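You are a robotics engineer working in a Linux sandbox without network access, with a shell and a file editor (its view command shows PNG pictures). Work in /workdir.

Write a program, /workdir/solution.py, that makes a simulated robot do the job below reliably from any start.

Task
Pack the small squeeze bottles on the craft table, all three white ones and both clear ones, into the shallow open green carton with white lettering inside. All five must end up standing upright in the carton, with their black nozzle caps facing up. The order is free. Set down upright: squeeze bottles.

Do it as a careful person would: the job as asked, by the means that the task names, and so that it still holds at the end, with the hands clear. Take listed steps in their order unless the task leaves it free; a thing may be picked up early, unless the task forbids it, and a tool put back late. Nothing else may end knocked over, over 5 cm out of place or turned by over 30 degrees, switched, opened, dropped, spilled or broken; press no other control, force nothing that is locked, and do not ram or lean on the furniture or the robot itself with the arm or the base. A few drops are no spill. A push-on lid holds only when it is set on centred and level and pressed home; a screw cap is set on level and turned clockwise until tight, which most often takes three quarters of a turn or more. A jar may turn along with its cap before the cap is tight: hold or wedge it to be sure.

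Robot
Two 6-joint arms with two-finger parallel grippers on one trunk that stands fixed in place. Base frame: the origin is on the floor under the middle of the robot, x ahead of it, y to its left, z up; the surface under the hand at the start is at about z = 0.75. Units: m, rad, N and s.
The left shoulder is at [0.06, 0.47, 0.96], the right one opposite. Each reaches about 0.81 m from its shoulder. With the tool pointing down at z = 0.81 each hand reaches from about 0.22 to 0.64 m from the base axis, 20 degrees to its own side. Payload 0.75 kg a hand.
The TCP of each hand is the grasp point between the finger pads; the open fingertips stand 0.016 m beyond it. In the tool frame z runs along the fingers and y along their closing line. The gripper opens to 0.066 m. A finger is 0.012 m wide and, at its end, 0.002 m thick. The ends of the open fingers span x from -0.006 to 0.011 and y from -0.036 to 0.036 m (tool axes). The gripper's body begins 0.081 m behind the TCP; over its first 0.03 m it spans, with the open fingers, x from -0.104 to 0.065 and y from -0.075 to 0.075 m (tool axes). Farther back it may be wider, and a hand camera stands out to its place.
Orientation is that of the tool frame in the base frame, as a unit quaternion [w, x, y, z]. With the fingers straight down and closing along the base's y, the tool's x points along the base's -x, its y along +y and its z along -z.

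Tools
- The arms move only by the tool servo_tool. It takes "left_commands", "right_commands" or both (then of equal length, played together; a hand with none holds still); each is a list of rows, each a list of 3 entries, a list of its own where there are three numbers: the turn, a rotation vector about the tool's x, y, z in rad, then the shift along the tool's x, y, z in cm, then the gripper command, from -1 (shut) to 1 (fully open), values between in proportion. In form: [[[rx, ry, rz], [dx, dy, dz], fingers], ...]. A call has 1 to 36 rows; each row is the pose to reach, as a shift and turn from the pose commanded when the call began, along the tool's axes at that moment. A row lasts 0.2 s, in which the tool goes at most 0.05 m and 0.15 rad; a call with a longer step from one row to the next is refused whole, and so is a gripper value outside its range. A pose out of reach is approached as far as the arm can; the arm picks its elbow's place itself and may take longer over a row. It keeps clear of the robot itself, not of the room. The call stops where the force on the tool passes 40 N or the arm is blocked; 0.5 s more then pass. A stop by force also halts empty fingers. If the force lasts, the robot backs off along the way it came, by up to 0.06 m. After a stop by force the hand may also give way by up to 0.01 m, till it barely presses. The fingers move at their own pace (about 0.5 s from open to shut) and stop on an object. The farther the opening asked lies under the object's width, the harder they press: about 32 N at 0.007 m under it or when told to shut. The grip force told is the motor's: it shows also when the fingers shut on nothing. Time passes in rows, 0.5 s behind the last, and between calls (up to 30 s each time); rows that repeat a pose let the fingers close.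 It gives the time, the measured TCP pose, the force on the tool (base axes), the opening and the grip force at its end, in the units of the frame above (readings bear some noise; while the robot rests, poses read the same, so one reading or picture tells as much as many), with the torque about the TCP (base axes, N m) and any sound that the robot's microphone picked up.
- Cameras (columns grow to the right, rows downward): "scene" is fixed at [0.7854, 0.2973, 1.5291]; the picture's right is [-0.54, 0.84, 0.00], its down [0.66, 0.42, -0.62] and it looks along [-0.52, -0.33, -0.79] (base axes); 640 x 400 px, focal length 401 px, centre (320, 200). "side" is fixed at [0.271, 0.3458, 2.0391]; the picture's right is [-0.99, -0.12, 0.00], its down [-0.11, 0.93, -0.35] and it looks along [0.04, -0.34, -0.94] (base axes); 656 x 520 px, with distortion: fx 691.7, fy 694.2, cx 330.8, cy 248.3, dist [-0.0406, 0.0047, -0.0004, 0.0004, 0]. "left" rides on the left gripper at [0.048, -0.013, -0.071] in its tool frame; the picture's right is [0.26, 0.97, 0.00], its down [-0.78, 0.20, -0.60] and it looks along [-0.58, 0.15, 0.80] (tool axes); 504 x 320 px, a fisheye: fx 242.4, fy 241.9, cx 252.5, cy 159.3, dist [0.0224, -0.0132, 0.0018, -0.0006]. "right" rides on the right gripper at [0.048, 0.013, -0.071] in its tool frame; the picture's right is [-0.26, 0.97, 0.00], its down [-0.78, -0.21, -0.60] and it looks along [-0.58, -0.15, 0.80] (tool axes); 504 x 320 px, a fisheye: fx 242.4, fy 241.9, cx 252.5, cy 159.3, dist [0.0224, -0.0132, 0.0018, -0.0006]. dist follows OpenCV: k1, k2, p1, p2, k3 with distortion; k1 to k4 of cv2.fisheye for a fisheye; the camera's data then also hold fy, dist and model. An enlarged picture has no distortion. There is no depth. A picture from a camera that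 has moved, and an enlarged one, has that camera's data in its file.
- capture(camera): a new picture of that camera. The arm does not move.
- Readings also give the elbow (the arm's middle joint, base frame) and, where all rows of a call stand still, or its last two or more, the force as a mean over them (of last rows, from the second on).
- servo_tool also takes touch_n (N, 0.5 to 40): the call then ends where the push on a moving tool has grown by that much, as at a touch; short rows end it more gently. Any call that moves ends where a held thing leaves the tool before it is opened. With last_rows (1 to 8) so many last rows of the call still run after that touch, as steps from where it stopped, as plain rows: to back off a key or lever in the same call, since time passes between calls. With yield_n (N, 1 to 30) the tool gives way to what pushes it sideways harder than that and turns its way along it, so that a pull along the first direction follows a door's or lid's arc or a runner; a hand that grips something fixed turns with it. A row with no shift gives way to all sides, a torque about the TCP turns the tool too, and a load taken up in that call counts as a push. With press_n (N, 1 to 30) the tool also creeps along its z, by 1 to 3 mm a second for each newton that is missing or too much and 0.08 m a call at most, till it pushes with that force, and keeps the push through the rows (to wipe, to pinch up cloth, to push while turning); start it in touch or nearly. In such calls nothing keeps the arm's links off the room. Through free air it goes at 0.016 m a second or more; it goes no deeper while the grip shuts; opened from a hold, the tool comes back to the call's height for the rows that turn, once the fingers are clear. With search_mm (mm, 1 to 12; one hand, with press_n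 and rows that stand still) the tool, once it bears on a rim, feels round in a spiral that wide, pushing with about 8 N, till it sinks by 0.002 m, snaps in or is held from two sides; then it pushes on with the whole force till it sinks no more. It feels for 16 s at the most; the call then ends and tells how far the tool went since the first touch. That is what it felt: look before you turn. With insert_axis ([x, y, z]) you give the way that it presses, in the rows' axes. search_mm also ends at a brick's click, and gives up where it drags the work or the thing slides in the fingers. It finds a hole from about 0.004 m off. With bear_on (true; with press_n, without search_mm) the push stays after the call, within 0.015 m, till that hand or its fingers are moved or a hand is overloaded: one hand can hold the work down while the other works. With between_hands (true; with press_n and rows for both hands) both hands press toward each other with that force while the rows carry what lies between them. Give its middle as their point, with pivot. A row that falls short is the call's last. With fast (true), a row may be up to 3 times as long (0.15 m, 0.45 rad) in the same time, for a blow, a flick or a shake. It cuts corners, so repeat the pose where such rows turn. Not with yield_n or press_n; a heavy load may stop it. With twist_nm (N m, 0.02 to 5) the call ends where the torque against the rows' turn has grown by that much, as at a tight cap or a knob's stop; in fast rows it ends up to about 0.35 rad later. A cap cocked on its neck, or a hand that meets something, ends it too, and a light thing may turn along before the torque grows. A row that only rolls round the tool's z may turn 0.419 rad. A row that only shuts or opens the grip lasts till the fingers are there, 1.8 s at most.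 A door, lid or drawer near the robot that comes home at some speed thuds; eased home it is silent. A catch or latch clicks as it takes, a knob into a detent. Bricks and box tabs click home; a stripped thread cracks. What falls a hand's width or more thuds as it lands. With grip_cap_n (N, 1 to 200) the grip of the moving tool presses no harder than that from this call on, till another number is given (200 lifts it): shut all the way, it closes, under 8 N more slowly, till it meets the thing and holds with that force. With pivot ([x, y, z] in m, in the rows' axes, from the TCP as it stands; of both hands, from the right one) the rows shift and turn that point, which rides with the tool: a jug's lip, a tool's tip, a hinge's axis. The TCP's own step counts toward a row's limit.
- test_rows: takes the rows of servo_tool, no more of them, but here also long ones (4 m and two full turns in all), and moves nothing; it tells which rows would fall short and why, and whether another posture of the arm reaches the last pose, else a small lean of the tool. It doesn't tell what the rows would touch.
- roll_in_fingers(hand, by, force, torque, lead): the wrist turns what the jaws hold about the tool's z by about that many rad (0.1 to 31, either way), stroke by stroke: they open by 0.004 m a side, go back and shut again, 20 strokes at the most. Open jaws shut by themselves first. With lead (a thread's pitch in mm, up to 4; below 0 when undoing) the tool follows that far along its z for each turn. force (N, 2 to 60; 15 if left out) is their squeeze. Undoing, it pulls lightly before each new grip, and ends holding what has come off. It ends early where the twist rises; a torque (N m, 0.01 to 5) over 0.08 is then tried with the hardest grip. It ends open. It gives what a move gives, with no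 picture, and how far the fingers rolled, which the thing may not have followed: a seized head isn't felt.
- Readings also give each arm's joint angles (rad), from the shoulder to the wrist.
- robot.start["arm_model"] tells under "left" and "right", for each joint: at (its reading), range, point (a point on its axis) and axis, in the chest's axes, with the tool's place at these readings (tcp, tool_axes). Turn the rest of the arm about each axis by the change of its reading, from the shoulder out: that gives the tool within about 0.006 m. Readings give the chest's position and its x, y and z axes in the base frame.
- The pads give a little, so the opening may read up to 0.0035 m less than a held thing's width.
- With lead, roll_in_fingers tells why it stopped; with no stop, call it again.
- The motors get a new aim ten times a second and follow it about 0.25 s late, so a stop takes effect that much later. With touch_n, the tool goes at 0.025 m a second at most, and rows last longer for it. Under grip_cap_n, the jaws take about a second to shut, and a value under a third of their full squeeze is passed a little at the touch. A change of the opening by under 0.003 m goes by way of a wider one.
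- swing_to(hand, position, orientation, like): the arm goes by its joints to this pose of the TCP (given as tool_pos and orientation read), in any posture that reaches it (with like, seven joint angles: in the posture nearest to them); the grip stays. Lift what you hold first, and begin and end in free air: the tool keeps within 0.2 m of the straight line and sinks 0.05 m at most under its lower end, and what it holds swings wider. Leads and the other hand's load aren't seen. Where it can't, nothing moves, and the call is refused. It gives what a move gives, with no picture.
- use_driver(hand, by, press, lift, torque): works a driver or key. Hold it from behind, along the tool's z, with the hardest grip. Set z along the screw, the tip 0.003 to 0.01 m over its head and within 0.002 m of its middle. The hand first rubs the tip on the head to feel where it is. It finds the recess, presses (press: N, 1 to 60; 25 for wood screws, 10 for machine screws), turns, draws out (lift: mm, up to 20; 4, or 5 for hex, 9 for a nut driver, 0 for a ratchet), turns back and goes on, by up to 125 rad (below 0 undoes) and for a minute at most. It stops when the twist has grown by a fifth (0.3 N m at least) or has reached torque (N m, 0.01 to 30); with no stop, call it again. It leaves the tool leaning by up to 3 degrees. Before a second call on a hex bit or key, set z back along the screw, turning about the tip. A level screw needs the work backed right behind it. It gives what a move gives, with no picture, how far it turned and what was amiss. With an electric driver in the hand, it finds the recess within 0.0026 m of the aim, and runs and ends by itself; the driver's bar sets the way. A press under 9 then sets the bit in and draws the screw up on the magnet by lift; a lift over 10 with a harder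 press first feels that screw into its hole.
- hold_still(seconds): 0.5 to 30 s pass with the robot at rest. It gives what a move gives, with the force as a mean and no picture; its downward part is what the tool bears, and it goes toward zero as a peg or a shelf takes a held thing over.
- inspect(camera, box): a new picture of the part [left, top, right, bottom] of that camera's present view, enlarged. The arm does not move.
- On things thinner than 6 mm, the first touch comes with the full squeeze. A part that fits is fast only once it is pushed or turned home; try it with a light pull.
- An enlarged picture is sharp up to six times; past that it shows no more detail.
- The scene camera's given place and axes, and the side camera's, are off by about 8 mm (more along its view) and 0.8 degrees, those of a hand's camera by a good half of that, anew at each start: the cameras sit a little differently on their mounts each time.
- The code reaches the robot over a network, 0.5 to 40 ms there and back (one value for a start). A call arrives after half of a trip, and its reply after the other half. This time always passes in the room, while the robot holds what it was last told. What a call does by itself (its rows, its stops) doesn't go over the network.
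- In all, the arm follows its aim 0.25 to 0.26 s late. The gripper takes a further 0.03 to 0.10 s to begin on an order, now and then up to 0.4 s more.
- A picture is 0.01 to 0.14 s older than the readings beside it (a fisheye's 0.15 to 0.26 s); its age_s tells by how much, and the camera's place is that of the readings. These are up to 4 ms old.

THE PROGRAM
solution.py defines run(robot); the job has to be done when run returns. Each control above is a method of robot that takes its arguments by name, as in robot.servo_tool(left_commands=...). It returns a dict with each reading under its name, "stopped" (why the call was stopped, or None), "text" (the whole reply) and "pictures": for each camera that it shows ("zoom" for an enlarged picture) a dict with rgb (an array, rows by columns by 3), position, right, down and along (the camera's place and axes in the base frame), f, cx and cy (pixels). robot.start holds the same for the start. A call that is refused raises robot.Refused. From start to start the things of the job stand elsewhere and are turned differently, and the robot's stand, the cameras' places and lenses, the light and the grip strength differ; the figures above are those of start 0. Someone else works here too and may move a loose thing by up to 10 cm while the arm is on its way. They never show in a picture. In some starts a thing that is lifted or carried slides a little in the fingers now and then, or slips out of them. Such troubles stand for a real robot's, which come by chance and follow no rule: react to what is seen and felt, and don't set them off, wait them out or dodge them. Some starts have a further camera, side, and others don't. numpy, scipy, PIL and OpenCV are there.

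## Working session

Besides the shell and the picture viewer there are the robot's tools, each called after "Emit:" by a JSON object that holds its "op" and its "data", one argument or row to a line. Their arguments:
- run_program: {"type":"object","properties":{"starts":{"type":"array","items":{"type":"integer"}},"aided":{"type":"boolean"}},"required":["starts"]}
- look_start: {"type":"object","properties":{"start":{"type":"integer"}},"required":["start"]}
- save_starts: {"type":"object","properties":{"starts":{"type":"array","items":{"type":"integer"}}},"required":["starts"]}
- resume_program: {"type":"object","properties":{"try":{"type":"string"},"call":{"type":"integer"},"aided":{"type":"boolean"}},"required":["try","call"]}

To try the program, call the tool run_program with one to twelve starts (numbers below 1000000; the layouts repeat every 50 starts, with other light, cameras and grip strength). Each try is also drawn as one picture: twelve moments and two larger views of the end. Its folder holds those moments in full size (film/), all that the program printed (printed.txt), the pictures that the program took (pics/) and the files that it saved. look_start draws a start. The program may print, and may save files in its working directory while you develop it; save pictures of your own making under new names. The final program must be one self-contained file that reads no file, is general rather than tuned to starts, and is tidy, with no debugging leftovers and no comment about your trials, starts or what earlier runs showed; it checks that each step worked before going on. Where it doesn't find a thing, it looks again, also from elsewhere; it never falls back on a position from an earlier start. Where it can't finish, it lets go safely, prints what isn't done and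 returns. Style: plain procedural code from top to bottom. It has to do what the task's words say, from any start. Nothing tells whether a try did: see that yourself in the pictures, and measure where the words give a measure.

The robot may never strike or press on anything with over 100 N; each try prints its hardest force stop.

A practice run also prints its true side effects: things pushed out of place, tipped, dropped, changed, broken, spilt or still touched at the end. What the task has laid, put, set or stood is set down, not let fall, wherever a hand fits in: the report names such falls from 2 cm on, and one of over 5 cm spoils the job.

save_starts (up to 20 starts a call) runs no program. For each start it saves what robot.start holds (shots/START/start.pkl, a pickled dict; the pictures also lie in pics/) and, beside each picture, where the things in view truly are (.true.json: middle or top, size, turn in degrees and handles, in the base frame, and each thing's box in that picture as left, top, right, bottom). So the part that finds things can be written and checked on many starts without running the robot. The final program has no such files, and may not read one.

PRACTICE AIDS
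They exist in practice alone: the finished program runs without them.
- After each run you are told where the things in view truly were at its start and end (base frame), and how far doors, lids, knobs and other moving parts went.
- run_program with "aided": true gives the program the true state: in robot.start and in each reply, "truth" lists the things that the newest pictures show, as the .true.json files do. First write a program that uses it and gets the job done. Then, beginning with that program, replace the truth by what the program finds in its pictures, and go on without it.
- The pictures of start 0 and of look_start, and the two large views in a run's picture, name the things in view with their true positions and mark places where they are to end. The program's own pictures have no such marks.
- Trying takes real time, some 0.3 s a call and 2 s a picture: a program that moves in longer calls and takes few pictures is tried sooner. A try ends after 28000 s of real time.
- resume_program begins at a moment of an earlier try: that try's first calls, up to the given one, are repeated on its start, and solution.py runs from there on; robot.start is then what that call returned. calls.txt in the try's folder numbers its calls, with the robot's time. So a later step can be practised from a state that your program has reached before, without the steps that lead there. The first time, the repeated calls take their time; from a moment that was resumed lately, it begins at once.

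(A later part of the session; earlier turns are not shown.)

```bash
cd /workdir; sed -n 760,1180p dev/v5.py
```

```text
                i, j = divmod((take + put).argmin(), len(TILTS))
                cost = take[i, j] + put[i, j]
                if cost < min(total, TOO_COSTLY):
                    cost += best(rest, tuple(sorted(filled + (slot,))))[0]
                    if cost < total:
                        total, choice = cost, ((bottle, (i, j, take_spin[i, j])), (slot, (i, j, put_spin[i, j])))
        return total, choice

    for _ in range(20):
        total, choice = best(tuple(range(first_slot)), ())
        if choice is None:
            break
        hand = HANDS[choice[0][1][0]]
        take, put = (table[spot][2][way] for spot, way in choice)
        dbg("plan", total, hand, take, put)
        fault = confirm(robot, hand, take, put)
        if fault is None:
            return dict(hand=hand, bottle=spots[choice[0][0]], take=take, goal=spots[choice[1][0]], put=put, total=total)
        spot, way = choice[fault]
        table[spot][0][way] = np.inf
        ways.cache_clear()
        best.cache_clear()
    return None


def plan_room(robot, carton, bottles):
    """Like plan_packing, but moves a packed bottle too if that lets more of the others in."""
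    step = plan_packing(robot, carton, bottles)
    waiting = sum(upright(bottle) and not packed(bottle) for bottle in bottles) + sum(map(holding, HANDS))
    total = step["total"] if step else LEFT_OUT * waiting
    if total < LEFT_OUT:
        return step
    others = [plan_packing(robot, carton, bottles, bottle) for bottle in filter(packed, bottles)]
    return min([other for other in others if other and other["total"] < total - TOO_COSTLY],
               key=lambda other: other["total"], default=step)


def plan_aside(robot, carton, bottles, movers, goals, tilts):
    """The cheapest step that takes one of the movers (None: the bottle in a hand) to one of the goals, or None."""
    goals = [goal for goal in goals if all(body_gap(goal, other) > 0.04 for other in bottles)]
    puts = [options(goal, tilts, LOOSE, carton, bottles) for goal in goals]
    choices = []
    for mover in movers:
        if mover is None:
            costs, blocks, takes = held_options(next(filter(holding, HANDS)), tilts, bottles)
        else:
            costs, blocks, takes = options(mover, tilts, WIDE, carton, bottles)
        fetch = costs + blocks.sum(0)
        for goal, (costs, blocks, poses) in zip(goals, puts):
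            leave = costs + blocks.sum(0) + 8 * length(middle(goal)[:2] - HANDY)
            for way in np.ndindex(fetch.shape[:2]):
                choices.append((fetch[way].min() + leave[way].min(), dict(
                    hand=HANDS[way[0]], bottle=mover, take=takes[way][fetch[way].argmin()],
                    goal=goal, put=poses[way][leave[way].argmin()])))
    refused = []
    for cost, step in sorted(choices, key=lambda choice: choice[0]):
        if cost > TOO_COSTLY or len(refused) > 20:
            break
        if not any(np.array_equal(pose, step[half]) for half in ("take", "put") for pose in refused):
            dbg("aside", cost, step)
            fault = confirm(robot, step["hand"], step["take"], step["put"])
            if fault is None:
                return step
            refused.append(step["put" if fault else "take"])
    return None


def plan(robot, carton, bottles):
    """The next step, or None. What has fallen or can't go straight into the carton goes by a bare spot on the table."""
    fallen = [bottle for bottle in bottles if not upright(bottle)]
    loose = [bottle for bottle in bottles if upright(bottle) and not packed(bottle)]
    busy = list(filter(holding, HANDS))
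    step = plan_room(robot, carton, bottles) if busy or not fallen else None
    if step or not (busy or fallen or loose):
        return step
    spots = bare_spots(fixed_view(robot, "scene"), carton)
    standing = [(spot, UP) for spot in spots]
    lying = [(spot + RADIUS * UP - MIDDLE * axis, axis) for spot in spots for axis in turn(np.outer((2.4, -2.4), UP))[:, 0]]
    aside = functools.partial(plan_aside, robot, carton, bottles)
    if busy:
        tilts = np.array([held_tilt(busy[0])])
        return aside([None], standing, tilts) or aside([None], lying, tilts)
    if fallen:
        return aside(fallen, standing, RAISING) or plan_room(robot, carton, bottles) or aside(fallen, lying, TURNING)
    return aside([bottle for bottle in loose if length(bottle[0][:2] - HANDY) > 0.15], standing, TILTS)


# ---------------------------------------------------------------- mapping the table

def fixed_view(robot, name):
    return dict(develop(robot.capture(camera=name)["pictures"][name]), name=name, range=2.0, lean=0.01, **eyes[name])


def hand_view(robot, hand):
    """A picture from the resting hand, placed in the arm's own readings."""
    arm = arms[hand]
    read(robot.hold_still(seconds=0.5))
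    cam = dict(develop(robot.capture(camera=hand)["pictures"][hand]), name=hand, range=0.42, lean=0.04, **arm["mount"])
    return carried(cam, arm["pos"], arm["rot"] @ arm["skew"])


def look_down(robot, hand, spot, distance):
    """Takes an empty hand's picture of a spot on the table and leaves the hand there. None if it can't."""
    arm = arms[hand]
    poses = np.array([np.r_[spot + arm["offset"], bearing(hand, spot), 0, tilt] for tilt in (0.4, 0.6, 0.2, 0)])
    poses = shifted(backed(poses, distance), 0.035 * attitude(poses)[..., 0])
    poses = poses[np.isfinite(strain(hand, poses) + strain(hand, at_height(poses, TRAVEL))) & (poses[:, 2] > STAND_OFF)]
    if holding(hand) or not len(poses) or not set_out(robot, hand, poses[0]):
        return None
    return hand_view(robot, hand)


def align(hand, cam, carton, spread, grid, least):
    """Corrects an arm's offset and skew by where its camera sees the mapped carton."""
    arm = arms[hand]
    x, score = fit_carton(carried(cam, -arm["offset"]), carton, arm["pos"] - arm["offset"], np.array(spread), grid)
    dbg("align", hand, np.round(1000 * x[:3], 1), np.round(np.degrees(x[3:]), 1), score, "offset", np.round(1000 * (arm["offset"] + x[:3]), 1))
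    if score > least:
        arm["offset"] = arm["offset"] + x[:3]
        arm["skew"] = arm["rot"].T @ turn(x[3:]) @ arm["rot"] @ arm["skew"]
    return score > least


def align_arms(robot, carton):
    """Lets each free hand look at the carton, unless it has seen it in this place already."""
    steps, leans = np.arange(-0.052, 0.053, 0.004), (-0.05, 0, 0.05)
    for hand, arm in arms.items():
        for distance in (0.23, 0.29):
            if arm["aligned_on"] is not None and length(arm["aligned_on"] - carton[:2]) < 0.03:
                break
            cam = look_down(robot, hand, np.r_[carton[:2], TABLE], distance)
            if cam and align(hand, cam, carton, [0.02, 0.02, 0.006, 0.05, 0.05, 0.05],
                             mesh(steps, steps, [0], leans, leans, leans), 0.35):
                arm["aligned_on"] = carton[:2]
            park(robot, hand)


def locate_carton(cams):
    """The carton as the first camera with a clear view shows it, or None. The others are moved to agree with it."""
    sightings = [find_carton(cam) for cam in cams]
    dbg("carton", *[x for cam, (seen, score) in zip(cams, sightings) for x in (cam["name"], seen, float(score))])
    carton, best = max(sightings, key=lambda sighting: min(sighting[1], LIKELY))
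    for cam, (seen, score) in zip(cams, sightings):
        if cam["name"] in eyes and score > FAINT and length(seen[:2] - carton[:2]) < 0.06:
            rot = turn(((carton[2] - seen[2] + np.pi / 2) % np.pi - np.pi / 2) * UP)
            cam.update(carried(cam, np.r_[carton[:2], 0] - rot @ np.r_[seen[:2], 0], rot))
            eyes[cam["name"]] = placement(cam)
    return carton if best > FAINT else None


def lookouts(robot):
    """The hands' pictures of the carton, then of more and more of the table."""
    centres = [np.r_[arm["aligned_on"], TABLE] for arm in arms.values() if arm["aligned_on"] is not None]
    visits = [(hand, spot) for spot in centres[:1] for hand in HANDS]
    for hand, spot in visits + [(HANDS[int(spot[1] < 0)], spot) for spot in LOOKOUTS]:
        cam = look_down(robot, hand, spot, 0.3)
        park(robot, hand)
        if cam:
            yield carried(cam, -arms[hand]["offset"])


def zoomed_score(robot, cam, bottle):
    """How well a doubtful bottle fits in an enlarged picture of a fixed camera."""
    (u, v), (height, width) = project(cam, middle(bottle) + 0.012 * bottle[1]), cam["light"].shape
    half = 0.11 * cam["f"] / length(cam["position"] - middle(bottle))
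    box = np.clip([u - half, v - half, u + half, v + half], 0, [width, height] * 2).astype(int)
    zoom = develop(robot.inspect(camera=cam["name"], box=box.tolist())["pictures"]["zoom"])
    fits = bottles_near(dict(zoom, position=cam["position"]), bottle, 0.004, 0.002, resting(bottle, bottle[0], 0.02, 0.002, 1), 1)
    return max(score for _, score in fits)


def survey(robot):
    """The carton and the bottles that are in no hand; looks from further places while any is missing."""
    cams = [fixed_view(robot, name) for name in eyes]
    carton, bottles = locate_carton(cams), []
    expected = BOTTLES - sum(map(holding, HANDS))
    for cam in itertools.chain(cams, lookouts(robot)):
        if carton is None and cam["name"] in HANDS:
            carton = locate_carton([cam])
        if carton is None:
            continue
        fits = find_bottles(cam, carton)
        if sum(score > SURE for _, score in fits) < expected or any(arm["failures"] for arm in arms.values()):
            fits = find_bottles(cam, carton, SLOPES)
        for bottle, score in fits:
            promising = score > (FAINT if upright(bottle) else LIKELY)
            if len(bottles) < expected and promising and all(apart(bottle, other) > 0.034 for other in bottles):
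                s0 = score
                if score < SURE and cam["name"] not in HANDS:
                    score = zoomed_score(robot, cam, bottle)
                dbg("bottle", cam["name"], bottle[0], "" if upright(bottle) else bottle[1], s0, score)
                if score > SURE:
                    bottles.append(bottle)
        align_arms(robot, carton)
        if len(bottles) == expected:
            break
    return carton, bottles


def bare_spots(cam, carton):
    """Spots in front of the robot, clear of the carton, where the picture shows plain table all around."""
    spots = mesh(np.arange(0.28, 0.49, 0.05), np.arange(-0.3, 0.31, 0.06), [TABLE])
    steps = np.arange(-0.04, 0.041, 0.004)
    light = sample(cam["light"], project(cam, spots[:, None] + mesh(steps, steps, [0])))
    return spots[(light.std(1) < 0.06) & (beyond_walls(carton, spots).max(1) > 0.06)]


def disturbed(robot, hand, carton, bottles):
    """Whether a fixed camera shows the carton or a bottle somewhere else than on the map."""
    for name in eyes:
        cam = fixed_view(robot, name)
        (seen, score), unmoved = find_carton(cam), carton_score(cam, carton)[0]
        change = length(seen[:2] - carton[:2]) + CARTON[0] * abs(np.sin(seen[2] - carton[2]))
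        gripper = unit(arms[hand]["pos"] - arms[hand]["offset"] - cam["position"])
        new = [bottle for bottle, fit in find_bottles(cam, carton)
               if fit > SURE and angle(unit(middle(bottle) - cam["position"]), gripper) > 0.08
               and not any(apart(bottle, other) < 0.025 or same_cap(cam, bottle, other) for other in bottles)]
        dbg("watch", name, 1000 * change, float(score), float(unmoved), new or "")
        if new or (change > 0.01 and score > max(FAINT, unmoved + 0.12)):
            dbg("DISTURBED", seen)
            return True
        if unmoved > FAINT:
            break
    return False


# ---------------------------------------------------------------- taking a bottle and setting it down

def sight(robot, hand, bottle, radius):
    """The bottle nearest to where it is expected in the arm's readings, or None. A standing one shows the vertical."""
    arm, first = arms[hand], radius > 0.02
    prior = resting(bottle, arm["pos"], *((0.07, 0.008, 1) if first else (0.025, 0.002, 0.3 * radius)))
    fits = bottles_near(hand_view(robot, hand), bottle, radius, radius / 2, prior, 4 if first else 2)
    dbg("look", radius, "tcp", arm["pos"], *["%s%s %.2f" % (np.round(1000 * (f[0][0] - bottle[0])), np.round(np.degrees(f[0][1] - bottle[1]), 1), f[1]) for f in fits])
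    fits = [(seen, score) for seen, score in fits if score > LIKELY and apart(seen, bottle) < radius + 0.012]
    if not fits:
        return None
    (foot, axis), _ = max(fits, key=lambda fit: fit[1] - 10 * apart(fit[0], bottle))
    if not upright(bottle):
        return foot, axis
    if length(middle(bottle) - arm["pos"]) < 0.05:
        return middle((foot, axis)) - MIDDLE * UP, UP
    fix = turn_between(axis, UP)
    arm["skew"] = arm["rot"].T @ fix @ arm["rot"] @ arm["skew"]
    return arm["pos"] + fix @ (foot - arm["pos"]), UP


def pick(robot, step, carton, bottles):
    """Closes in on a bottle under the hand's camera, grips it and lifts it. True if it is in the hand."""
    hand, mapped = step["hand"], step["bottle"]
    arm, others = arms[hand], [bottle for bottle in bottles if bottle is not mapped]

    def grip(bottle):
        return grip_pose(hand, bottle, turn_between(mapped[1], bottle[1]) @ attitude(step["take"]))

    arm["opening"] = WIDE
    if not set_out(robot, hand, stand_off(shifted(step["take"], arm["offset"]))) or disturbed(robot, hand, carton, bottles):
        return False
    bottle = sight(robot, hand, (mapped[0] + arm["offset"], mapped[1]), 0.05)
    if bottle is None:
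        return False
    found = bottle[0] - arm["offset"], bottle[1]
    if any(apart(found, other) < apart(found, mapped) for other in others) or (
            apart(found, mapped) > 0.02 and clearance(hand, grip(bottle), WIDE, others) < 0.003):
        return False
    if apart(found, mapped) > 0.01 and not move(robot, hand, stand_off(grip(bottle))):
        return False
    for back, tolerance, radius in ((0.075, 0.012, 0.016), (0.035, 0.006, 0.01), (0, 0.003, 0.01)):
        if not settle(robot, hand, backed(grip(bottle), back), tolerance):
            return False
        seen = sight(robot, hand, bottle, radius)
        if seen is None and back and upright(bottle):
            return False
        bottle = seen or bottle
    if length(grip(bottle)[:3] - arm["pos"]) > 0.004 and not settle(robot, hand, grip(bottle), 0.003):
        return False
    if not fingers(robot, hand, SHUT) or abs(arm["width"] - 2 * RADIUS + 0.003) > 0.005:
        fingers(robot, hand, WIDE)
        return False
    axes = arm["rot"] @ arm["skew"]
    arm.update(load=((bottle[0] - arm["pos"]) @ axes, bottle[1] @ axes), origin=dict(hand=hand, goal=found, put=step["take"]))
    return move(robot, hand, at_height(aim(hand), TRAVEL + 0.01), 0.025) and holding(hand)


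def check_load(robot, hand):
    """Measures anew how the bottle sits in the fingers. Returns the picture with the bottle blanked, or None."""
    arm, cam = arms[hand], hand_view(robot, hand)
    if not holding(hand):
        return None
    near, across = dict(cam, **arm["mount"]), np.array([0, 1, 0])
    centre, axis = middle(arm["load"]) * (1 - across), arm["load"][1]
    frame = np.column_stack([np.cross(across, axis), across, axis])

    def prior(feet, axes):
        return np.c_[(feet + MIDDLE * axes - centre) @ frame / [0.002, 0.001, 0.015], axes @ frame[:, :2] / [0.15, 0.015]]

    fits = bottles_near(near, arm["load"], 0.004, 0.002, prior, 1)
    if max(score for _, score in fits) < 0.8:
        for slide, lean in itertools.product((0, 0.012, 0.024, 0.036), turn(np.outer((-0.3, -0.15, 0, 0.15, 0.3), across)) @ axis):
            fits += bottles_near(near, (centre - slide * axis - MIDDLE * lean, lean), 0.006, 0.004, prior, 1)
    bottle, score = max(fits, key=lambda fit: fit[1] - 0.008 * (prior(*np.array(fit[0])[:, None]) ** 2).sum())
    dbg("held", np.round(1000 * (bottle[0] - arm["load"][0]), 1), "local", np.round(1000 * middle(bottle), 1), "axis", np.round(np.degrees((arm["rot"] @ arm["skew"] @ bottle[1])[:2]), 1), score, "w", arm["width"])
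    if score > LIKELY:
        arm["load"] = bottle
    hull = cv2.convexHull(bottle_outline(near, arm["load"][0][None], arm["load"][1])[0][0].astype(np.int32))
    mask = cv2.dilate(cv2.fillConvexPoly(np.zeros(cam["green"].shape, np.uint8), hull, 1), np.ones((5, 5)))
    return dict(cam, green=np.where(mask, np.nan, cam["green"]))


def carry_pose(step, height):
    """The pose, in the arm's readings, that holds the bottle true to its goal and this high above it."""
    arm, (foot, axis), rot = arms[step["hand"]], step["goal"], attitude(step["put"])
    rot = turn_between(rot @ arm["load"][1], axis) @ rot
    return pose_of(step["hand"], foot + arm["offset"] + height * UP - rot @ arm["load"][0], rot)


def touch_down(robot, step):
    """Lowers the bottle in short steps until it stalls. False if that happens too high, on something else."""
    hand = step["hand"]
    arm = arms[hand]
    for _ in range(16):
        before = arm["pos"][2]
        if not move(robot, hand, shifted(aim(hand), -0.006 * UP), 0.006) or not holding(hand):
            return False
        height = arm["pos"][2] - carry_pose(step, 0)[2]
        stalled, pressing = before - arm["pos"][2] < 0.002, arm["pos"][2] - arm["aim"][0][2] > 0.022
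        dbg("down", 1000 * (before - arm["pos"][2]), "h", 1000 * height)
        if height < 0.011 and (stalled or pressing):
            return True
        if pressing:
            break
    arm["offset"] = arm["offset"] + 0.003 * UP
    return False


def carry_over(robot, step):
    """Takes the held bottle to above its goal, high enough to pass over the others."""
    hand = step["hand"]
    if arms[hand]["parked"] and not move(robot, hand, beside(hand)):
        return False
    if not check_load(robot, hand):
        return False
    over = carry_pose(step, 0)
    height = max(TRAVEL, over[2] + FLOOR + 0.145 - step["goal"][0][2])
    if arms[hand]["pos"][2] < height - 0.01 and not settle(robot, hand, at_height(aim(hand), height), 0.01):
        return False
    return move(robot, hand, at_height(over, height), 0.035)


def let_go(robot, hand, bottles):
    arms[hand]["load"] = None
    fingers(robot, hand, WIDE if clearance(hand, present_pose(hand), WIDE, bottles) > 0.01 else LOOSE)


def put(robot, step, carton, bottles):
    """Carries the held bottle to its goal, sets it down and lets go. True if it did."""
    hand = step["hand"]
    if not (carry_over(robot, step) and check_load(robot, hand)):
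        return False
    if not settle(robot, hand, at_height(carry_pose(step, 0), TRAVEL - 0.02), 0.012) or disturbed(robot, hand, carton, bottles):
        return False
    if not settle(robot, hand, carry_pose(step, 0.035), 0.008) or disturbed(robot, hand, carton, bottles):
        return False
    cam = check_load(robot, hand)
    if cam is None:
        return False
    if packed(step["goal"]):
        steps = np.arange(-0.012, 0.013, 0.003)
        align(hand, cam, carton, [0.005, 0.005, 0.003, 0.02, 0.02, 0.015], mesh(steps, steps, *[[0]] * 4), 0.1)
    dbg("goal", step["goal"][0], "local", (step["goal"][0][:2] - carton[:2]) @ turn(carton[2] * UP)[:2, :2])
    if not (settle(robot, hand, carry_pose(step, 0.02), 0.005) and touch_down(robot, step)):
        return False
    let_go(robot, hand, bottles)
    return True


def put_back(robot, hand, bottles):
    """Sets a bottle that is still in the hand down where it was taken from."""
    step = arms[hand]["origin"]
    if carry_over(robot, step) and settle(robot, hand, carry_pose(step, 0.02), 0.005):
        touch_down(robot, step)
        let_go(robot, hand, bottles)
    park(robot, hand)


# ---------------------------------------------------------------- the job

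def run(robot):
    set_up(robot)
    carton, bottles = None, []
    for rounds_left in range(ROUNDS, -1, -1):
        try:
            for hand in HANDS:
                park(robot, hand)
            carton, bottles = survey(robot)
            step = plan(robot, carton, bottles) if rounds_left and carton is not None else None
            if step is None:
                break
            hand = step["hand"]
            if not (holding(hand) or pick(robot, step, carton, bottles)):
                dbg("PICK FAILED")
                arms[hand]["failures"].append(step["take"])
            elif not put(robot, step, carton, [bottle for bottle in bottles if bottle is not step["bottle"]]):
                dbg("PUT FAILED")
                arms[hand]["failures"].append(step["put"])
        except robot.Refused as refusal:
            print(f"A call was refused: {refusal}")
    for hand in filter(holding, HANDS):
        put_back(robot, hand, bottles)
    done, fallen = sum(map(packed, bottles)), sum(not upright(bottle) for bottle in bottles)
    if carton is None:
        print("Not done: the carton was not found.")
    elif done < BOTTLES:
        print(f"Not done: {done} of {BOTTLES} bottles stand in the carton; {len(bottles) - done - fallen} stand "
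              f"outside it, {fallen} lie on their side and {BOTTLES - len(bottles)} were not seen.")
    else:
        print(f"All {BOTTLES} bottles stand upright in the carton.")
```

```bash
cd /workdir; cat dev/wrap.py dev/noside.py dev/drop.py dev/lg.py dev/replay.py dev/sumry.py; cat t35.py; ls runs; cat /tmp/ed5.py | head -20
```

```text
# ---- dev wrapper
import pickle as _pk, builtins as _b, traceback as _tb, time as _tm
np.set_printoptions(precision=4, suppress=True, linewidth=200)
_LOG=[];_TXT=[];_NOW=[0.0]
def dbg(*a):
    _TXT.append('%6.1f #%d '%(_NOW[0],len(_LOG))+' '.join(('%.4g'%x if isinstance(x,float) else str(x)) for x in a))
def print(*a):
    dbg('PRINT',*a);_b.print(*a)
class _P:
    def __init__(s,r): s._r=r;s.start=r.start;s.Refused=r.Refused;s.truth=r.start.get('truth')
    def __getattr__(s,n):
        def f(**k):
            r=getattr(s._r,n)(**k)
            _NOW[0]=r.get('time',_NOW[0])
            if r.get('truth') is not None: s.truth=r['truth']
            e=dict(r);e['call']=n;e['args']={a:(b[-1] if a.endswith('commands') else b) for a,b in k.items()}
            e['pictures']={c:{a:(b if a!='rgb' else cv2.imencode('.png',b)[1]) for a,b in p.items()} for c,p in r.get('pictures',{}).items()}
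            _LOG.append(e)
            if r.get('stopped'): dbg('STOPPED',r['stopped'])
            return r
        return f
_run=run
def run(robot):
    e=dict(robot.start);e['call']='start';e['args']={};e['pictures']={c:{a:(b if a!='rgb' else cv2.imencode('.png',b)[1]) for a,b in p.items()} for c,p in e['pictures'].items()};_LOG.append(e)
    try: _run(_P(robot))
    except Exception:
        dbg(_tb.format_exc());_b.print(_tb.format_exc()[-600:])
    finally:
        _pk.dump(_LOG,open('log.pkl','wb'));open('dbg.txt','w').write('\n'.join(_TXT)+'\n')

# ---- dev: no side camera
_run2=run
def run(robot):
    robot.start['pictures'].pop('side',None)
    _run2(robot)

# ---- dev: induced drops
_co=carry_over;_N=[0]
def carry_over(robot,step):
    hand=step['hand'];_N[0]+=1
    rng=np.random.default_rng(int(robot.start['pictures']['scene']['rgb'].sum())+_N[0])
    if _N[0] in (2,5):
        a=aim(hand);b=at_height(carry_pose(step,0),TRAVEL);t=rng.uniform(0,1)
        p=a+(b-a)*t
        move(robot,hand,p,0.035);dbg('RECOVER induced drop',t,p)
        fingers(robot,hand,0.045);fingers(robot,hand,SHUT)
        return False
    return _co(robot,step)
ROUNDS=16
import pickle,cv2,glob,numpy as np
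np.set_printoptions(precision=4, suppress=True, linewidth=200)
def load(run):
    d=run if '/' in run else sorted(glob.glob(f'/workdir/runs/*{run}'))[-1]
    L=pickle.load(open(d+'/log.pkl','rb'))
    for e in L:
        for p in e['pictures'].values(): p['rgb']=cv2.imdecode(p['rgb'],1)
    return L
STD=('time','left_','right_','chest','left joints','right joints')
def notes(L):
    for i,e in enumerate(L):
        x=[l for l in e['text'].split('\n') if not l.startswith(STD) and l!='taken' and 'times; it has' not in l]
        if x or e['stopped']: print(i+1,e.get('time'),e['call'],e['stopped'],' | '.join(x)[:260])
if __name__=='__main__':
    import sys; notes(load(sys.argv[1]))
import sys; sys.path.insert(0,'/workdir/dev')
import numpy as np, cv2, importlib, types, pickle
from lg import load
class Refused(Exception): pass
class Fake:
    def __init__(s,L): s.L=L; s.i=1; s.start=L[0]; s.Refused=Refused
    def __getattr__(s,n):
        def f(**k):
            e=s.L[s.i]; s.i+=1
            assert e['call']==n,(s.i,e['call'],n)
            return e
        return f
if __name__=='__main__':
    import v3 as V
    V.dbg=lambda *a:None
    out=[]
    for run in sys.argv[2:]:
        L=load(run); R=Fake(L); V.arms.clear()
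        cl,si=V.check_load,V.sight
        def check_load(robot,hand):
            ld=V.arms[hand]['load']; r=cl(robot,hand)
            out.append(dict(kind='held',run=run,n=R.i,hand=hand,guess=ld,fit=V.arms[hand]['load'],mount=V.arms[hand]['mount'],pic=L[R.i-1]['pictures'][hand],up=V.UP@(V.arms[hand]['rot']@V.arms[hand]['skew'])))
            return r
        def sight(robot,hand,bottle,radius,level):
            sk=V.arms[hand]['skew']; r=si(robot,hand,bottle,radius,level); a=V.arms[hand]
            out.append(dict(kind='look',run=run,n=R.i,hand=hand,guess=bottle,fit=r,mount=a['mount'],pic=L[R.i-1]['pictures'][hand],pos=a['pos'],axes=a['rot']@sk,radius=radius,level=level))
            return r
        V.check_load,V.sight=check_load,sight
        try: V.run(R)
        except Exception as e: print(run,'ERR',repr(e)[:200])
        V.check_load,V.sight=cl,si
    pickle.dump(out,open(sys.argv[1],'wb'))
import sys,glob,re,numpy as np
for d in sorted(glob.glob(f'/workdir/runs/{sys.argv[1]}_start*')):
    T=open(d+'/dbg.txt').read().split('\n')
    ev=[l[:170] for l in T if re.search('FAILED|DISTURBED|STOPPED|UNREACH|Traceback|Error|out of reach|RECOVER',l)]
    looks=[max(float(x) for x in re.findall(r'\] (-?\d\.\d\d)',l)) for l in T if ' look ' in l]
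    held=[float(l.split('] ')[-1].split()[0]) for l in T if ' held ' in l]
    slides=[np.abs(np.array(l.split('[')[1].split(']')[0].split(),float)).max() for l in T if ' held ' in l]
    H=[float(T[i].split(' h ')[1]) for i in range(len(T)-2) if ' down ' in T[i] and ' down ' not in T[i+2]]
    cams=[l.split()[3] for l in T if ' bottle ' in l and l.split()[2]=='bottle']
    print(d.split('/')[-1],T[-2].split()[0],'plans',sum(' plan ' in l for l in T),'look min %.2f held min %.2f slide %.1f'%(min(looks+[9]),min(held+[9]),max(slides+[0])),'h',np.round(H).astype(int).tolist(),'cams',{c:cams.count(c) for c in set(cams)})
    for l in ev[:int(sys.argv[2]) if len(sys.argv)>2 else 6]: print('     ',l)
import sys,pickle,types;sys.path.insert(0,'dev')
import numpy as np,cv2
from lg import load
from replay import Fake
out=[]
for run in sys.argv[2:]:
    src=open(f'runs/{run}/solution.py').read().split('# ---- dev wrapper')[0]
    V=types.ModuleType('v');exec(src,V.__dict__);V.dbg=lambda *a:None;V.print=lambda *a:None
    L=load(run);R=Fake(L);cl,pt=V.check_load,V.put;S={}
    def put(robot,step,carton,bottles):
        S.update(carton=carton,k=0,packed=V.packed(step['goal']));return pt(robot,step,carton,bottles)
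    def check_load(robot,hand):
        r=cl(robot,hand);S['k']+=1;a=V.arms[hand]
        if r is not None and S['k']>=2 and S['packed']:
            out.append(dict(run=run,n=R.i,k=S['k'],carton=S['carton'],offset=a['offset'].copy(),pos=a['pos'].copy(),cam={k:(v.astype(np.float16) if k in('green','bright') else v) for k,v in r.items() if k not in('rgb','colour','light','flow')}))
        return r
    V.put,V.check_load=put,check_load
    try: V.run(R)
    except Exception as e: print(run,'ERR',repr(e)[:200])
    print(run,len(out),flush=True)
pickle.dump(out,open(sys.argv[1],'wb'))
002_start0
003_start16
003_start8
004_start0
005_start0
006_start1
006_start2
006_start3
006_start4
006_start5
006_start6
007_start10
007_start11
007_start12
007_start13
007_start14
007_start15
007_start16
007_start4
007_start5
007_start7
007_start8
007_start9
008_start50
008_start51
008_start54
008_start58
008_start62
008_start66
009_start100
009_start101
009_start104
009_start108
009_start112
009_start117
009_start118
009_start119
010_start150
010_start152
010_start153
010_start155
010_start156
010_start157
011_start0
012_start200
012_start201
012_start202
012_start206
012_start209
012_start211
012_start213
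012_start215
014_start209
014_start500
014_start503
014_start504
014_start506
014_start510
014_start516
014_start519
015_start200
015_start510
015_start516
016_start200
016_start500
016_start510
016_start516
s=open('dev/v5.py').read()
def rep(a,b,n=1):
    global s
    assert s.count(a)==n,(s.count(a),a)
    s=s.replace(a,b)
def cut(a,b,new):
    global s
    i=s.index(a);j=s.index(b,i);s=s[:i]+new+s[j:]
rep('''arms = {}
''','''# The state of each arm, and the place of each fixed camera on the map.
arms, eyes = {}, {}
''')
rep('''def develop(picture):''','''def placement(cam):
    return {k: cam[k] for k in ("position", "right", "down", "along")}


def develop(picture):''')
rep('''xs, ys = np.arange(0.2, 0.8, 0.008), np.arange(-0.45, 0.45, 0.008)''','''xs, ys = np.arange(0.2, 0.7, 0.008), np.arange(-0.36, 0.36, 0.008)''')
rep('''    centres = centres[ndimage.binary_dilation(seeds, iterations=10).ravel()]
''','''    near = length(centres[:, :2] - HANDY) < 0.36
```

```bash
cd /workdir; ls runs/014_start510 runs/010_start156; for d in 010_start156 010_start157 012_start201 012_start202 014_start510; do echo "== $d"; cat runs/$d/printed.txt | tail -8 | cut -c1-400; done; diff <(sed -n '/^def pick/,/^def check_load/p' dev/v3.py) <(sed -n '/^def pick/,/^def check_load/p' dev/v5.py)
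```

```text
runs/010_start156:
calls.txt
dbg.txt
film
film.png
log.pkl
pics
printed.txt
solution.py

runs/014_start510:
calls.txt
dbg.txt
film
film.png
log.pkl
pics
printed.txt
solution.py
== 010_start156
Not done: 3 of 5 bottles stand in the carton; 0 stand outside it, 2 lie on their side and 0 were not seen.
== 010_start157
All 5 bottles stand upright in the carton.
== 012_start201
All 5 bottles stand upright in the carton.
== 012_start202
All 5 bottles stand upright in the carton.
== 014_start510
All 5 bottles stand upright in the carton.
3c3
<     hand, mapped, rot = step["hand"], step["bottle"], attitude(step["take"])
---
>     hand, mapped = step["hand"], step["bottle"]
4a5,8
> 
>     def grip(bottle):
>         return grip_pose(hand, bottle, turn_between(mapped[1], bottle[1]) @ attitude(step["take"]))
> 
8c12
<     bottle = sight(robot, hand, (mapped[0] + arm["offset"], mapped[1]), 0.04, mapped[0][2] + arm["offset"][2])
---
>     bottle = sight(robot, hand, (mapped[0] + arm["offset"], mapped[1]), 0.05)
11c15
<     found, pose = (bottle[0] - arm["offset"], bottle[1]), grip_pose(hand, bottle, rot)
---
>     found = bottle[0] - arm["offset"], bottle[1]
13c17
<             apart(found, mapped) > 0.02 and clearance(hand, pose, WIDE, others) < 0.003):
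---
>             apart(found, mapped) > 0.02 and clearance(hand, grip(bottle), WIDE, others) < 0.003):
15c19
<     if apart(found, mapped) > 0.01 and not move(robot, hand, stand_off(pose)):
---
>     if apart(found, mapped) > 0.01 and not move(robot, hand, stand_off(grip(bottle))):
18c22
<         if not settle(robot, hand, backed(grip_pose(hand, bottle, rot), back), tolerance):
---
>         if not settle(robot, hand, backed(grip(bottle), back), tolerance):
20,21c24,25
<         seen = sight(robot, hand, bottle, radius, bottle[0][2])
<         if seen is None and back:
---
>         seen = sight(robot, hand, bottle, radius)
>         if seen is None and back and upright(bottle):
24,25c28
<     pose = grip_pose(hand, bottle, rot)
<     if length(pose[:3] - arm["pos"]) > 0.004 and not settle(robot, hand, pose, 0.003):
---
>     if length(grip(bottle)[:3] - arm["pos"]) > 0.004 and not settle(robot, hand, grip(bottle), 0.003):
31c34
<     arm["load"] = (bottle[0] - arm["pos"]) @ axes, bottle[1] @ axes
---
>     arm.update(load=((bottle[0] - arm["pos"]) @ axes, bottle[1] @ axes), origin=dict(hand=hand, goal=found, put=step["take"]))
33,38d35
< 
< 
< def load_pose(hand):
<     arm = arms[hand]
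<     axes = arm["rot"] @ arm["skew"]
<     return arm["pos"] + axes @ arm["load"][0], axes @ arm["load"][1]
```

```bash
cd /workdir; cat t38.py; grep -n "held\|FAILED" runs/014_start500/dbg.txt | head -30 | cut -c1-200; grep -n "held\|FAILED" runs/016_start500/dbg.txt | head -20 | cut -c1-200
```

```text
import sys,pickle,glob
import numpy as np;np.set_printoptions(precision=1,suppress=True,linewidth=220)
from scipy.spatial.transform import Rotation as Ro
for grp in (('009','016'),('010','012','014')):
    rows=[]
    for d in sorted(sum([glob.glob(f'runs/{g}_*/log.pkl') for g in grp],[])):
        L=pickle.load(open(d,'rb'))
        for i,e in enumerate(L[:-1]):
            if e['call']=='servo_tool' and 'grip_cap_n' in e['args']:
                h='left' if 'left_commands' in e['args'] else 'right'
                if e['args'][h+'_commands'][2]>-1 or not 0.025<e[h+'_gripper_width']<0.04: continue
                P=[x for x in L[:i] if h+'_tool_pos' in x][-1];N=L[i+1]
                slip='held thing' in (N['stopped'] or '')
                rows.append((slip,1000*e[h+'_gripper_width'],e[h+'_grasp_force'],e['time']-P['time'],N['time']-e['time'],1000*np.linalg.norm(np.subtract(e[h+'_tool_pos'],P[h+'_tool_pos'])),np.linalg.norm(e[h+'_wrist_force']),1000*e[h+'_tool_pos'][2]))
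    R=np.array(rows,float);print(grp,len(R),'slip width force t_shut t_lift moved |F| z')
    print(np.percentile(R[R[:,0]==0],[5,25,50,75,95],axis=0))
    if R[:,0].any(): print(R[R[:,0]==1])
40:  73.3 #43 held [-0.2 -1.8  0.5] local [ 7.3 -1.   2.6] axis [2.  0.5] 0.9131 w 0.0333
42:  78.2 #46 held [0.4 0.1 0. ] local [ 7.5 -1.   2.7] axis [0.3 0.1] 0.8786 w 0.0333
47:  84.3 #52 held [ 0.4  0.  -0.3] local [ 7.7 -0.9  2.6] axis [0.4 0.1] 0.8393 w 0.0333
87: 127.9 #85 held [-0.8 -0.3  0.7] local [9.  0.3 3.8] axis [-0.5 -1.2] 0.8365 w 0.034
89: 132.0 #88 held [-0.6 -0.1  0.6] local [8.7 0.2 4.1] axis [-0.1  0.6] 0.8692 w 0.034
94: 138.4 #94 held [ 0.6 -0.  -0.3] local [9.3 0.4 3.9] axis [0.2 0.7] 0.867 w 0.0335
134: 190.4 #128 held [-0.6 -0.6  0.2] local [7.2 0.2 6.1] axis [ 0.8 -1.5] 0.7969 w 0.0346
136: 195.7 #131 held [ 0.1 -0.1 -0.1] local [7.3 0.2 6. ] axis [0.1 0.1] 0.7743 w 0.0344
141: 204.3 #137 held [-0.1  0.2  0.1] local [7.2 0.2 6.1] axis [-0.2  0.2] 0.787 w 0.0344
181: 262.0 #171 held [-0.4 -0.7  0.5] local [ 6.7 -0.5  2.2] axis [ 1.6 -0. ] 0.931 w 0.0332
183: 266.9 #174 held [ 1.1 -0.1 -0.6] local [ 8.  -0.3  1.4] axis [-0.6  0.2] 0.8948 w 0.0327
188: 272.6 #180 held [ 0.1  0.2 -0.2] local [ 8.1 -0.2  1.3] axis [0.1 0.2] 0.8807 w 0.0327
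227: 323.8 #213 STOPPED stopped in row 12 (right hand): the held thing left the tool; the commanded pose is now the measured one
229: 323.8 #213 PICK FAILED
248: 350.5 #230 PICK FAILED
273: 377.4 #250 PICK FAILED
298: 404.0 #270 PICK FAILED
323: 430.7 #290 PICK FAILED
348: 458.0 #310 PICK FAILED
373: 486.2 #330 PICK FAILED
398: 513.3 #350 PICK FAILED
423: 540.2 #370 PICK FAILED
448: 567.0 #390 PICK FAILED
473: 593.4 #410 PICK FAILED
40:  74.7 #44 held [ 0.  -1.6  0.6] local [ 8.8 -0.9  2.5] axis [-0.1 -0. ] 0.8665 w 0.0324 footz 0.9269
43:  80.6 #50 held [-0.3  0.   0.2] local [ 8.8 -0.8  2.6] axis [-0.4 -0.1] 0.8626 w 0.0324 footz 0.8106
84: 126.8 #85 held [-0.4 -0.8  0.5] local [9.9 0.2 4.7] axis [-0.5  1. ] 0.8836 w 0.0333 footz 0.9269
87: 132.8 #91 held [ 1.3 -0.4 -0.8] local [11.4  0.1  3.8] axis [0.1 0.8] 0.8523 w 0.0324 footz 0.8077
125: 175.7 #125 held [ 0.2 -0.6 -0.3] local [8.7 0.2 5.2] axis [-0.6  0. ] 0.762 w 0.0338 footz 0.9287
128: 181.5 #131 held [-0.6  0.3  0.3] local [8.5 0.3 5.3] axis [-0.5  0.5] 0.7887 w 0.0338 footz 0.8077
168: 231.4 #166 held [ 1.6 -1.3 -1.6] local [ 8.1 -0.2  2.1] axis [-0.   0.5] 0.8443 w 0.033 footz 0.9281
171: 236.5 #172 held [-0.2 -0.2  0.1] local [ 8.  -0.3  2.2] axis [-0.4  0.4] 0.8599 w 0.033 footz 0.8193
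209: 279.8 #207 held [-0.2  2.4 -0.5] local [ 8.1 -0.1  3.7] axis [0.3 0.3] 0.88 w 0.0332 footz 0.9283
212: 285.3 #213 held [ 0.  0. -0.] local [ 8.  -0.1  3.7] axis [-0.3  0. ] 0.8926 w 0.0332 footz 0.8193
```

```bash
cd /workdir; grep -c DISTURBED runs/*/dbg.txt | grep -v ":0"; grep -h -B1 DISTURBED runs/01*/dbg.txt | cut -c1-220 | head -30; sed -n 227,275p runs/014_start500/dbg.txt | cut -c1-260
```

```text
runs/008_start50/dbg.txt:30
runs/008_start51/dbg.txt:30
runs/008_start54/dbg.txt:27
runs/008_start58/dbg.txt:27
runs/008_start62/dbg.txt:22
runs/012_start202/dbg.txt:1
runs/012_start209/dbg.txt:8
 543.2 #345 move right [ 0.5313 -0.1187  0.9926  0.9183  0.0045  0.52  ] err [ -1.5  -1.6 -31.4] F [-3.6, -2.8, -9.5] w 0.0333 
 543.2 #346 DISTURBED carton [ 0.4619 -0.0682  2.8265] 0.8498425 [0.6947]
--
  65.6 #28 move right [ 0.4735 -0.1606  0.925   0.6596  0.      0.3491] err [-0.2  0.8  9.1] F [1.9, 0.1, 5.4] w 0.0598 
  65.6 #29 DISTURBED carton [0.3104 0.0546 1.5502] 0.5540297 [0.0275]
--
 688.3 #336 move right [0.3248 0.0316 0.8605 0.0842 0.0358 1.1758] err [ 1.3 -0.1  6.7] F [-2.0, -0.3, 4.9] w 0.031 
 688.3 #337 DISTURBED carton [ 0.8196 -0.32    2.6822] 0.51401156 [0.3414]
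--
 798.4 #379 move right [0.3859 0.1714 0.8584 0.5965 0.0232 1.1968] err [1.2 0.5 5.9] F [1.0, 2.3, 3.1] w 0.0306 
 798.4 #380 DISTURBED carton [ 0.8199 -0.3198  2.6776] 0.511265 [0.3741]
--
 849.2 #399 move right [0.3199 0.1742 0.8583 0.6909 0.0199 1.1944] err [-0.2  1.8  7.4] F [-0.6, -0.4, 3.6] w 0.0305 
 849.2 #400 DISTURBED carton [ 0.8198 -0.3197  2.6804] 0.51510495 [0.2334]
--
 901.5 #418 move right [0.3521 0.1009 0.8585 0.0767 0.0212 1.1724] err [ 0.  -0.8  4. ] F [-1.2, -3.0, 4.8] w 0.0305 
 901.5 #419 DISTURBED carton [ 0.819  -0.3191  2.6732] 0.5198181 [0.1978]
--
 952.2 #437 move right [0.3095 0.0391 0.8584 1.6518 0.016  1.0887] err [2.4 0.8 6.8] F [1.4, 1.7, 5.4] w 0.0305 
 952.2 #438 DISTURBED carton [ 0.8211 -0.3206  2.6779] 0.5066192 [0.3792]
--
1003.2 #457 move right [0.3502 0.126  0.8572 0.6147 0.0098 1.0711] err [0.4 1.7 7.3] F [0.1, 2.5, 4.1] w 0.0305 
1003.2 #458 DISTURBED carton [ 0.8206 -0.3209  2.6686] 0.5032514 [0.3054]
--
1053.0 #477 move right [0.3158 0.0366 0.8586 0.6064 0.0153 1.1486] err [-1.4  0.3  6.8] F [0.7, 0.1, 5.3] w 0.0305 
1053.0 #478 DISTURBED carton [ 0.8198 -0.3204  2.6759] 0.5110502 [0.3236]
 323.8 #213 STOPPED stopped in row 12 (right hand): the held thing left the tool; the commanded pose is now the measured one
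 323.8 #213 move right [ 0.4085 -0.1433  0.995   0.198   0.      0.6283] err [ -0.   -0.2 -22.3] F [0.4, 1.2, 5.9] w 0.0001 
 323.8 #213 PICK FAILED
 324.7 #214 move right [ 0.4085 -0.1435  1.      0.2014 -0.0191  0.6168] err [ -1.   -1.5 -19.8] F [0.3, -1.2, -8.0] w 0.0001 
 327.6 #215 move right [ 0.29   -0.47    1.0599  0.      0.      0.    ] err [  0.3  -0.2 -10.4] F [1.0, 1.6, -7.9] w 0.066 
 331.1 #217 move right [ 0.259  -0.817   1.0599 -1.05    0.      0.    ] err [-0.6  1.8 -5.5] F [-5.8, 13.2, -6.8] w 0.066 
 331.1 #218 carton scene [0.5353 0.0234 1.686 ] 0.6536
 331.1 #218 bottle scene [ 0.3987 -0.14    0.7635] [-0.9048 -0.4232  0.0472] 0.8545 0.8545
 331.1 #218 bottle scene [ 0.5777 -0.0351  0.7737]  0.8256 0.8256
 331.1 #218 bottle scene [0.4948 0.0832 0.7738]  0.7786 0.7786
 331.1 #219 bottle scene [0.5108 0.0265 0.7738]  0.6645 0.7734
 331.1 #220 bottle scene [0.5556 0.0903 0.7739]  0.6193 0.781
 331.1 #221 aside 8.41 {'hand': 'right', 'bottle': (array([ 0.3987, -0.14  ,  0.7635]), array([-0.9048, -0.4232,  0.0472])), 'take': array([ 0.3455, -0.1649,  0.7714,  3.579 , -0.0016, -0.3892]), 'goal': (array([0.38, 0.  , 0.75]), array([0., 0., 1.])), 'put':
 331.1 #222 UNREACHABLE right hand would fall short: row 5, 6, 7, 8, 9, 10, 11, 12, 13, 14, 15, 16, 17 (row 5: joint 6 at its end (1 is at the shoulder); short by 0.033 m and 1.623 rad; another posture of the arm reaches the last pose)
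 331.1 #223 UNREACHABLE right hand would fall short: row 5, 6, 7, 8, 9, 10, 11, 12, 13, 14, 15 (row 5: joint 6 at its end (1 is at the shoulder); short by 0.033 m and 1.623 rad; another posture of the arm reaches the last pose)
 331.1 #223 aside 8.411 {'hand': 'right', 'bottle': (array([ 0.3987, -0.14  ,  0.7635]), array([-0.9048, -0.4232,  0.0472])), 'take': array([ 0.3461, -0.1646,  0.7734,  0.4374,  0.0016,  0.7382]), 'goal': (array([ 0.38, -0.06,  0.75]), array([0., 0., 1.])), 'p
 344.4 #225 move right [ 0.29   -0.47    1.0599  0.      0.      0.    ] err [ 1.8 -1.6 -5.2] F [7.7, -1.4, 1.5] w 0.0597 
 347.5 #226 move right [ 0.2464 -0.1944  0.985   0.4374  0.0016  0.7382] err [ 0.3 -1.4 -0.9] F [0.2, -2.3, 5.2] w 0.0597 
 348.5 #227 move right [ 0.2464 -0.1944  0.925   0.4374  0.0016  0.7382] err [ 0.3 -0.4  1.5] F [-0.9, 0.7, 6.7] w 0.0597 
 348.5 #228 watch scene 0.116 0.5883 0.5372 
 350.5 #230 look 0.05 tcp [ 0.2466 -0.1953  0.9247] [-31.  -2. -13.][ 1.3 -2.8 -2.9] 0.42 [-25.  -0. -18.][ 1.3 -1.7  4.7] 0.37 [-35.  -4. -14.][ 6.5 -0.3 22.2] 0.29
 350.5 #230 PICK FAILED
 352.0 #231 move right [ 0.2464 -0.1944  1.      0.4374  0.0016  0.7382] err [ -1.3  -2.  -12.7] F [0.7, 2.0, -8.6] w 0.0597 
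 355.1 #232 move right [ 0.29   -0.47    1.0599  0.      0.      0.    ] err [-1.9  0.1 -3.3] F [-8.5, 0.7, -8.1] w 0.066 
 357.8 #233 move right [ 0.259  -0.817   1.0599 -1.05    0.      0.    ] err [ 0.6  2.3 -4.9] F [-7.0, 12.6, -8.0] w 0.066 
 357.8 #234 carton scene [0.5354 0.0234 1.6848] 0.6516
 357.8 #234 bottle scene [ 0.3987 -0.14    0.7635] [-0.9048 -0.4231  0.0482] 0.8538 0.8538
 357.8 #234 bottle scene [ 0.5779 -0.0351  0.7737]  0.8292 0.8292
 357.8 #234 bottle scene [0.4952 0.0834 0.7737]  0.7755 0.7755
 357.8 #235 bottle scene [0.5108 0.0265 0.7738]  0.6609 0.7736
 357.8 #236 bottle scene [0.5556 0.0901 0.7739]  0.624 0.7896
 357.8 #237 aside 9.395 {'hand': 'right', 'bottle': (array([ 0.3987, -0.14  ,  0.7635]), array([-0.9048, -0.4231,  0.0482])), 'take': array([ 0.3455, -0.1649,  0.7714,  3.5789, -0.0016, -0.3881]), 'goal': (array([0.38, 0.  , 0.75]), array([0., 0., 1.])), 'put'
 357.8 #238 UNREACHABLE right hand would fall short: row 5, 6, 7, 8, 9, 10, 11, 12, 13, 14, 15, 16, 17 (row 5: joint 6 at its end (1 is at the shoulder); short by 0.033 m and 1.623 rad; another posture of the arm reaches the last pose)
 357.8 #239 UNREACHABLE right hand would fall short: row 5, 6, 7, 8, 9, 10, 11, 12, 13, 14, 15 (row 5: joint 6 at its end (1 is at the shoulder); short by 0.033 m and 1.623 rad; another posture of the arm reaches the last pose)
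 357.8 #239 aside 10.12 {'hand': 'right', 'bottle': (array([ 0.3987, -0.14  ,  0.7635]), array([-0.9048, -0.4231,  0.0482])), 'take': array([ 0.3436, -0.1658,  0.7705,  3.5789, -0.0016, -0.5627]), 'goal': (array([0.38, 0.  , 0.75]), array([0., 0., 1.])), 'put'
 357.8 #240 UNREACHABLE right hand would fall short: row 5, 6, 7, 8, 9, 10, 11, 12, 13, 14, 15, 16, 17, 18 (row 5: joint 6 at its end (1 is at the shoulder); short by 0.034 m and 1.658 rad; another posture of the arm reaches the last pose)
 357.8 #241 UNREACHABLE right hand would fall short: row 5, 6, 7, 8, 9, 10, 11, 12, 13, 14, 15 (row 5: joint 6 at its end (1 is at the shoulder); short by 0.034 m and 1.658 rad; another posture of the arm reaches the last pose)
 357.8 #241 aside 11.49 {'hand': 'right', 'bottle': (array([ 0.3987, -0.14  ,  0.7635]), array([-0.9048, -0.4231,  0.0482])), 'take': array([ 0.3421, -0.1665,  0.7693,  3.5789, -0.0016, -0.7372]), 'goal': (array([0.38, 0.  , 0.75]), array([0., 0., 1.])), 'put'
 357.8 #242 UNREACHABLE right hand would fall short: row 5, 6, 7, 8, 9, 10, 11, 12, 13, 14, 15, 16, 17, 18 (row 5: joint 6 at its end (1 is at the shoulder); short by 0.033 m and 1.71 rad; another posture of the arm reaches the last pose)
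 357.8 #243 UNREACHABLE right hand would fall short: row 5, 6, 7, 8, 9, 10, 11, 12, 13, 14, 15 (row 5: joint 6 at its end (1 is at the shoulder); short by 0.033 m and 1.71 rad; another posture of the arm reaches the last pose)
 357.8 #243 aside 12.4 {'hand': 'right', 'bottle': (array([ 0.3987, -0.14  ,  0.7635]), array([-0.9048, -0.4231,  0.0482])), 'take': array([ 0.3461, -0.1646,  0.7734,  0.4373,  0.0016,  0.7372]), 'goal': (array([ 0.38, -0.06,  0.75]), array([0., 0., 1.])), 'pu
 371.3 #245 move right [ 0.29   -0.47    1.0599  0.      0.      0.    ] err [ 2.6 -0.5 -3.9] F [7.0, -0.6, 0.1] w 0.0599 
 374.5 #246 move right [ 0.2467 -0.1943  0.985   0.4373  0.0016  0.7372] err [ 0.6 -2.1 -0.9] F [0.2, -0.4, 5.7] w 0.0599 
 375.4 #247 move right [ 0.2467 -0.1943  0.925   0.4373  0.0016  0.7372] err [ 0.1 -0.5  1. ] F [0.5, 1.0, 6.0] w 0.0599 
 375.4 #248 watch scene 0.1475 0.588 0.5381 
 377.4 #250 look 0.05 tcp [ 0.2468 -0.195   0.9241] [-31.  -3. -14.][ 1.3 -2.7 -2.8] 0.42 [-26.  -1. -19.][ 1.1 -1.1  5.4] 0.34 [-37.  -5. -13.][ 4.9 -2.2 16.8] 0.25
 377.4 #250 PICK FAILED
 378.8 #251 move right [ 0.2467 -0.1943  1.      0.4373  0.0016  0.7372] err [ -0.9  -1.8 -13.1] F [1.6, 2.4, -9.3] w 0.0599 
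 382.0 #252 move right [ 0.29   -0.47    1.0599  0.      0.      0.    ] err [-2.4  0.6 -3.2] F [-8.9, 2.4, -8.3] w 0.0657 
```

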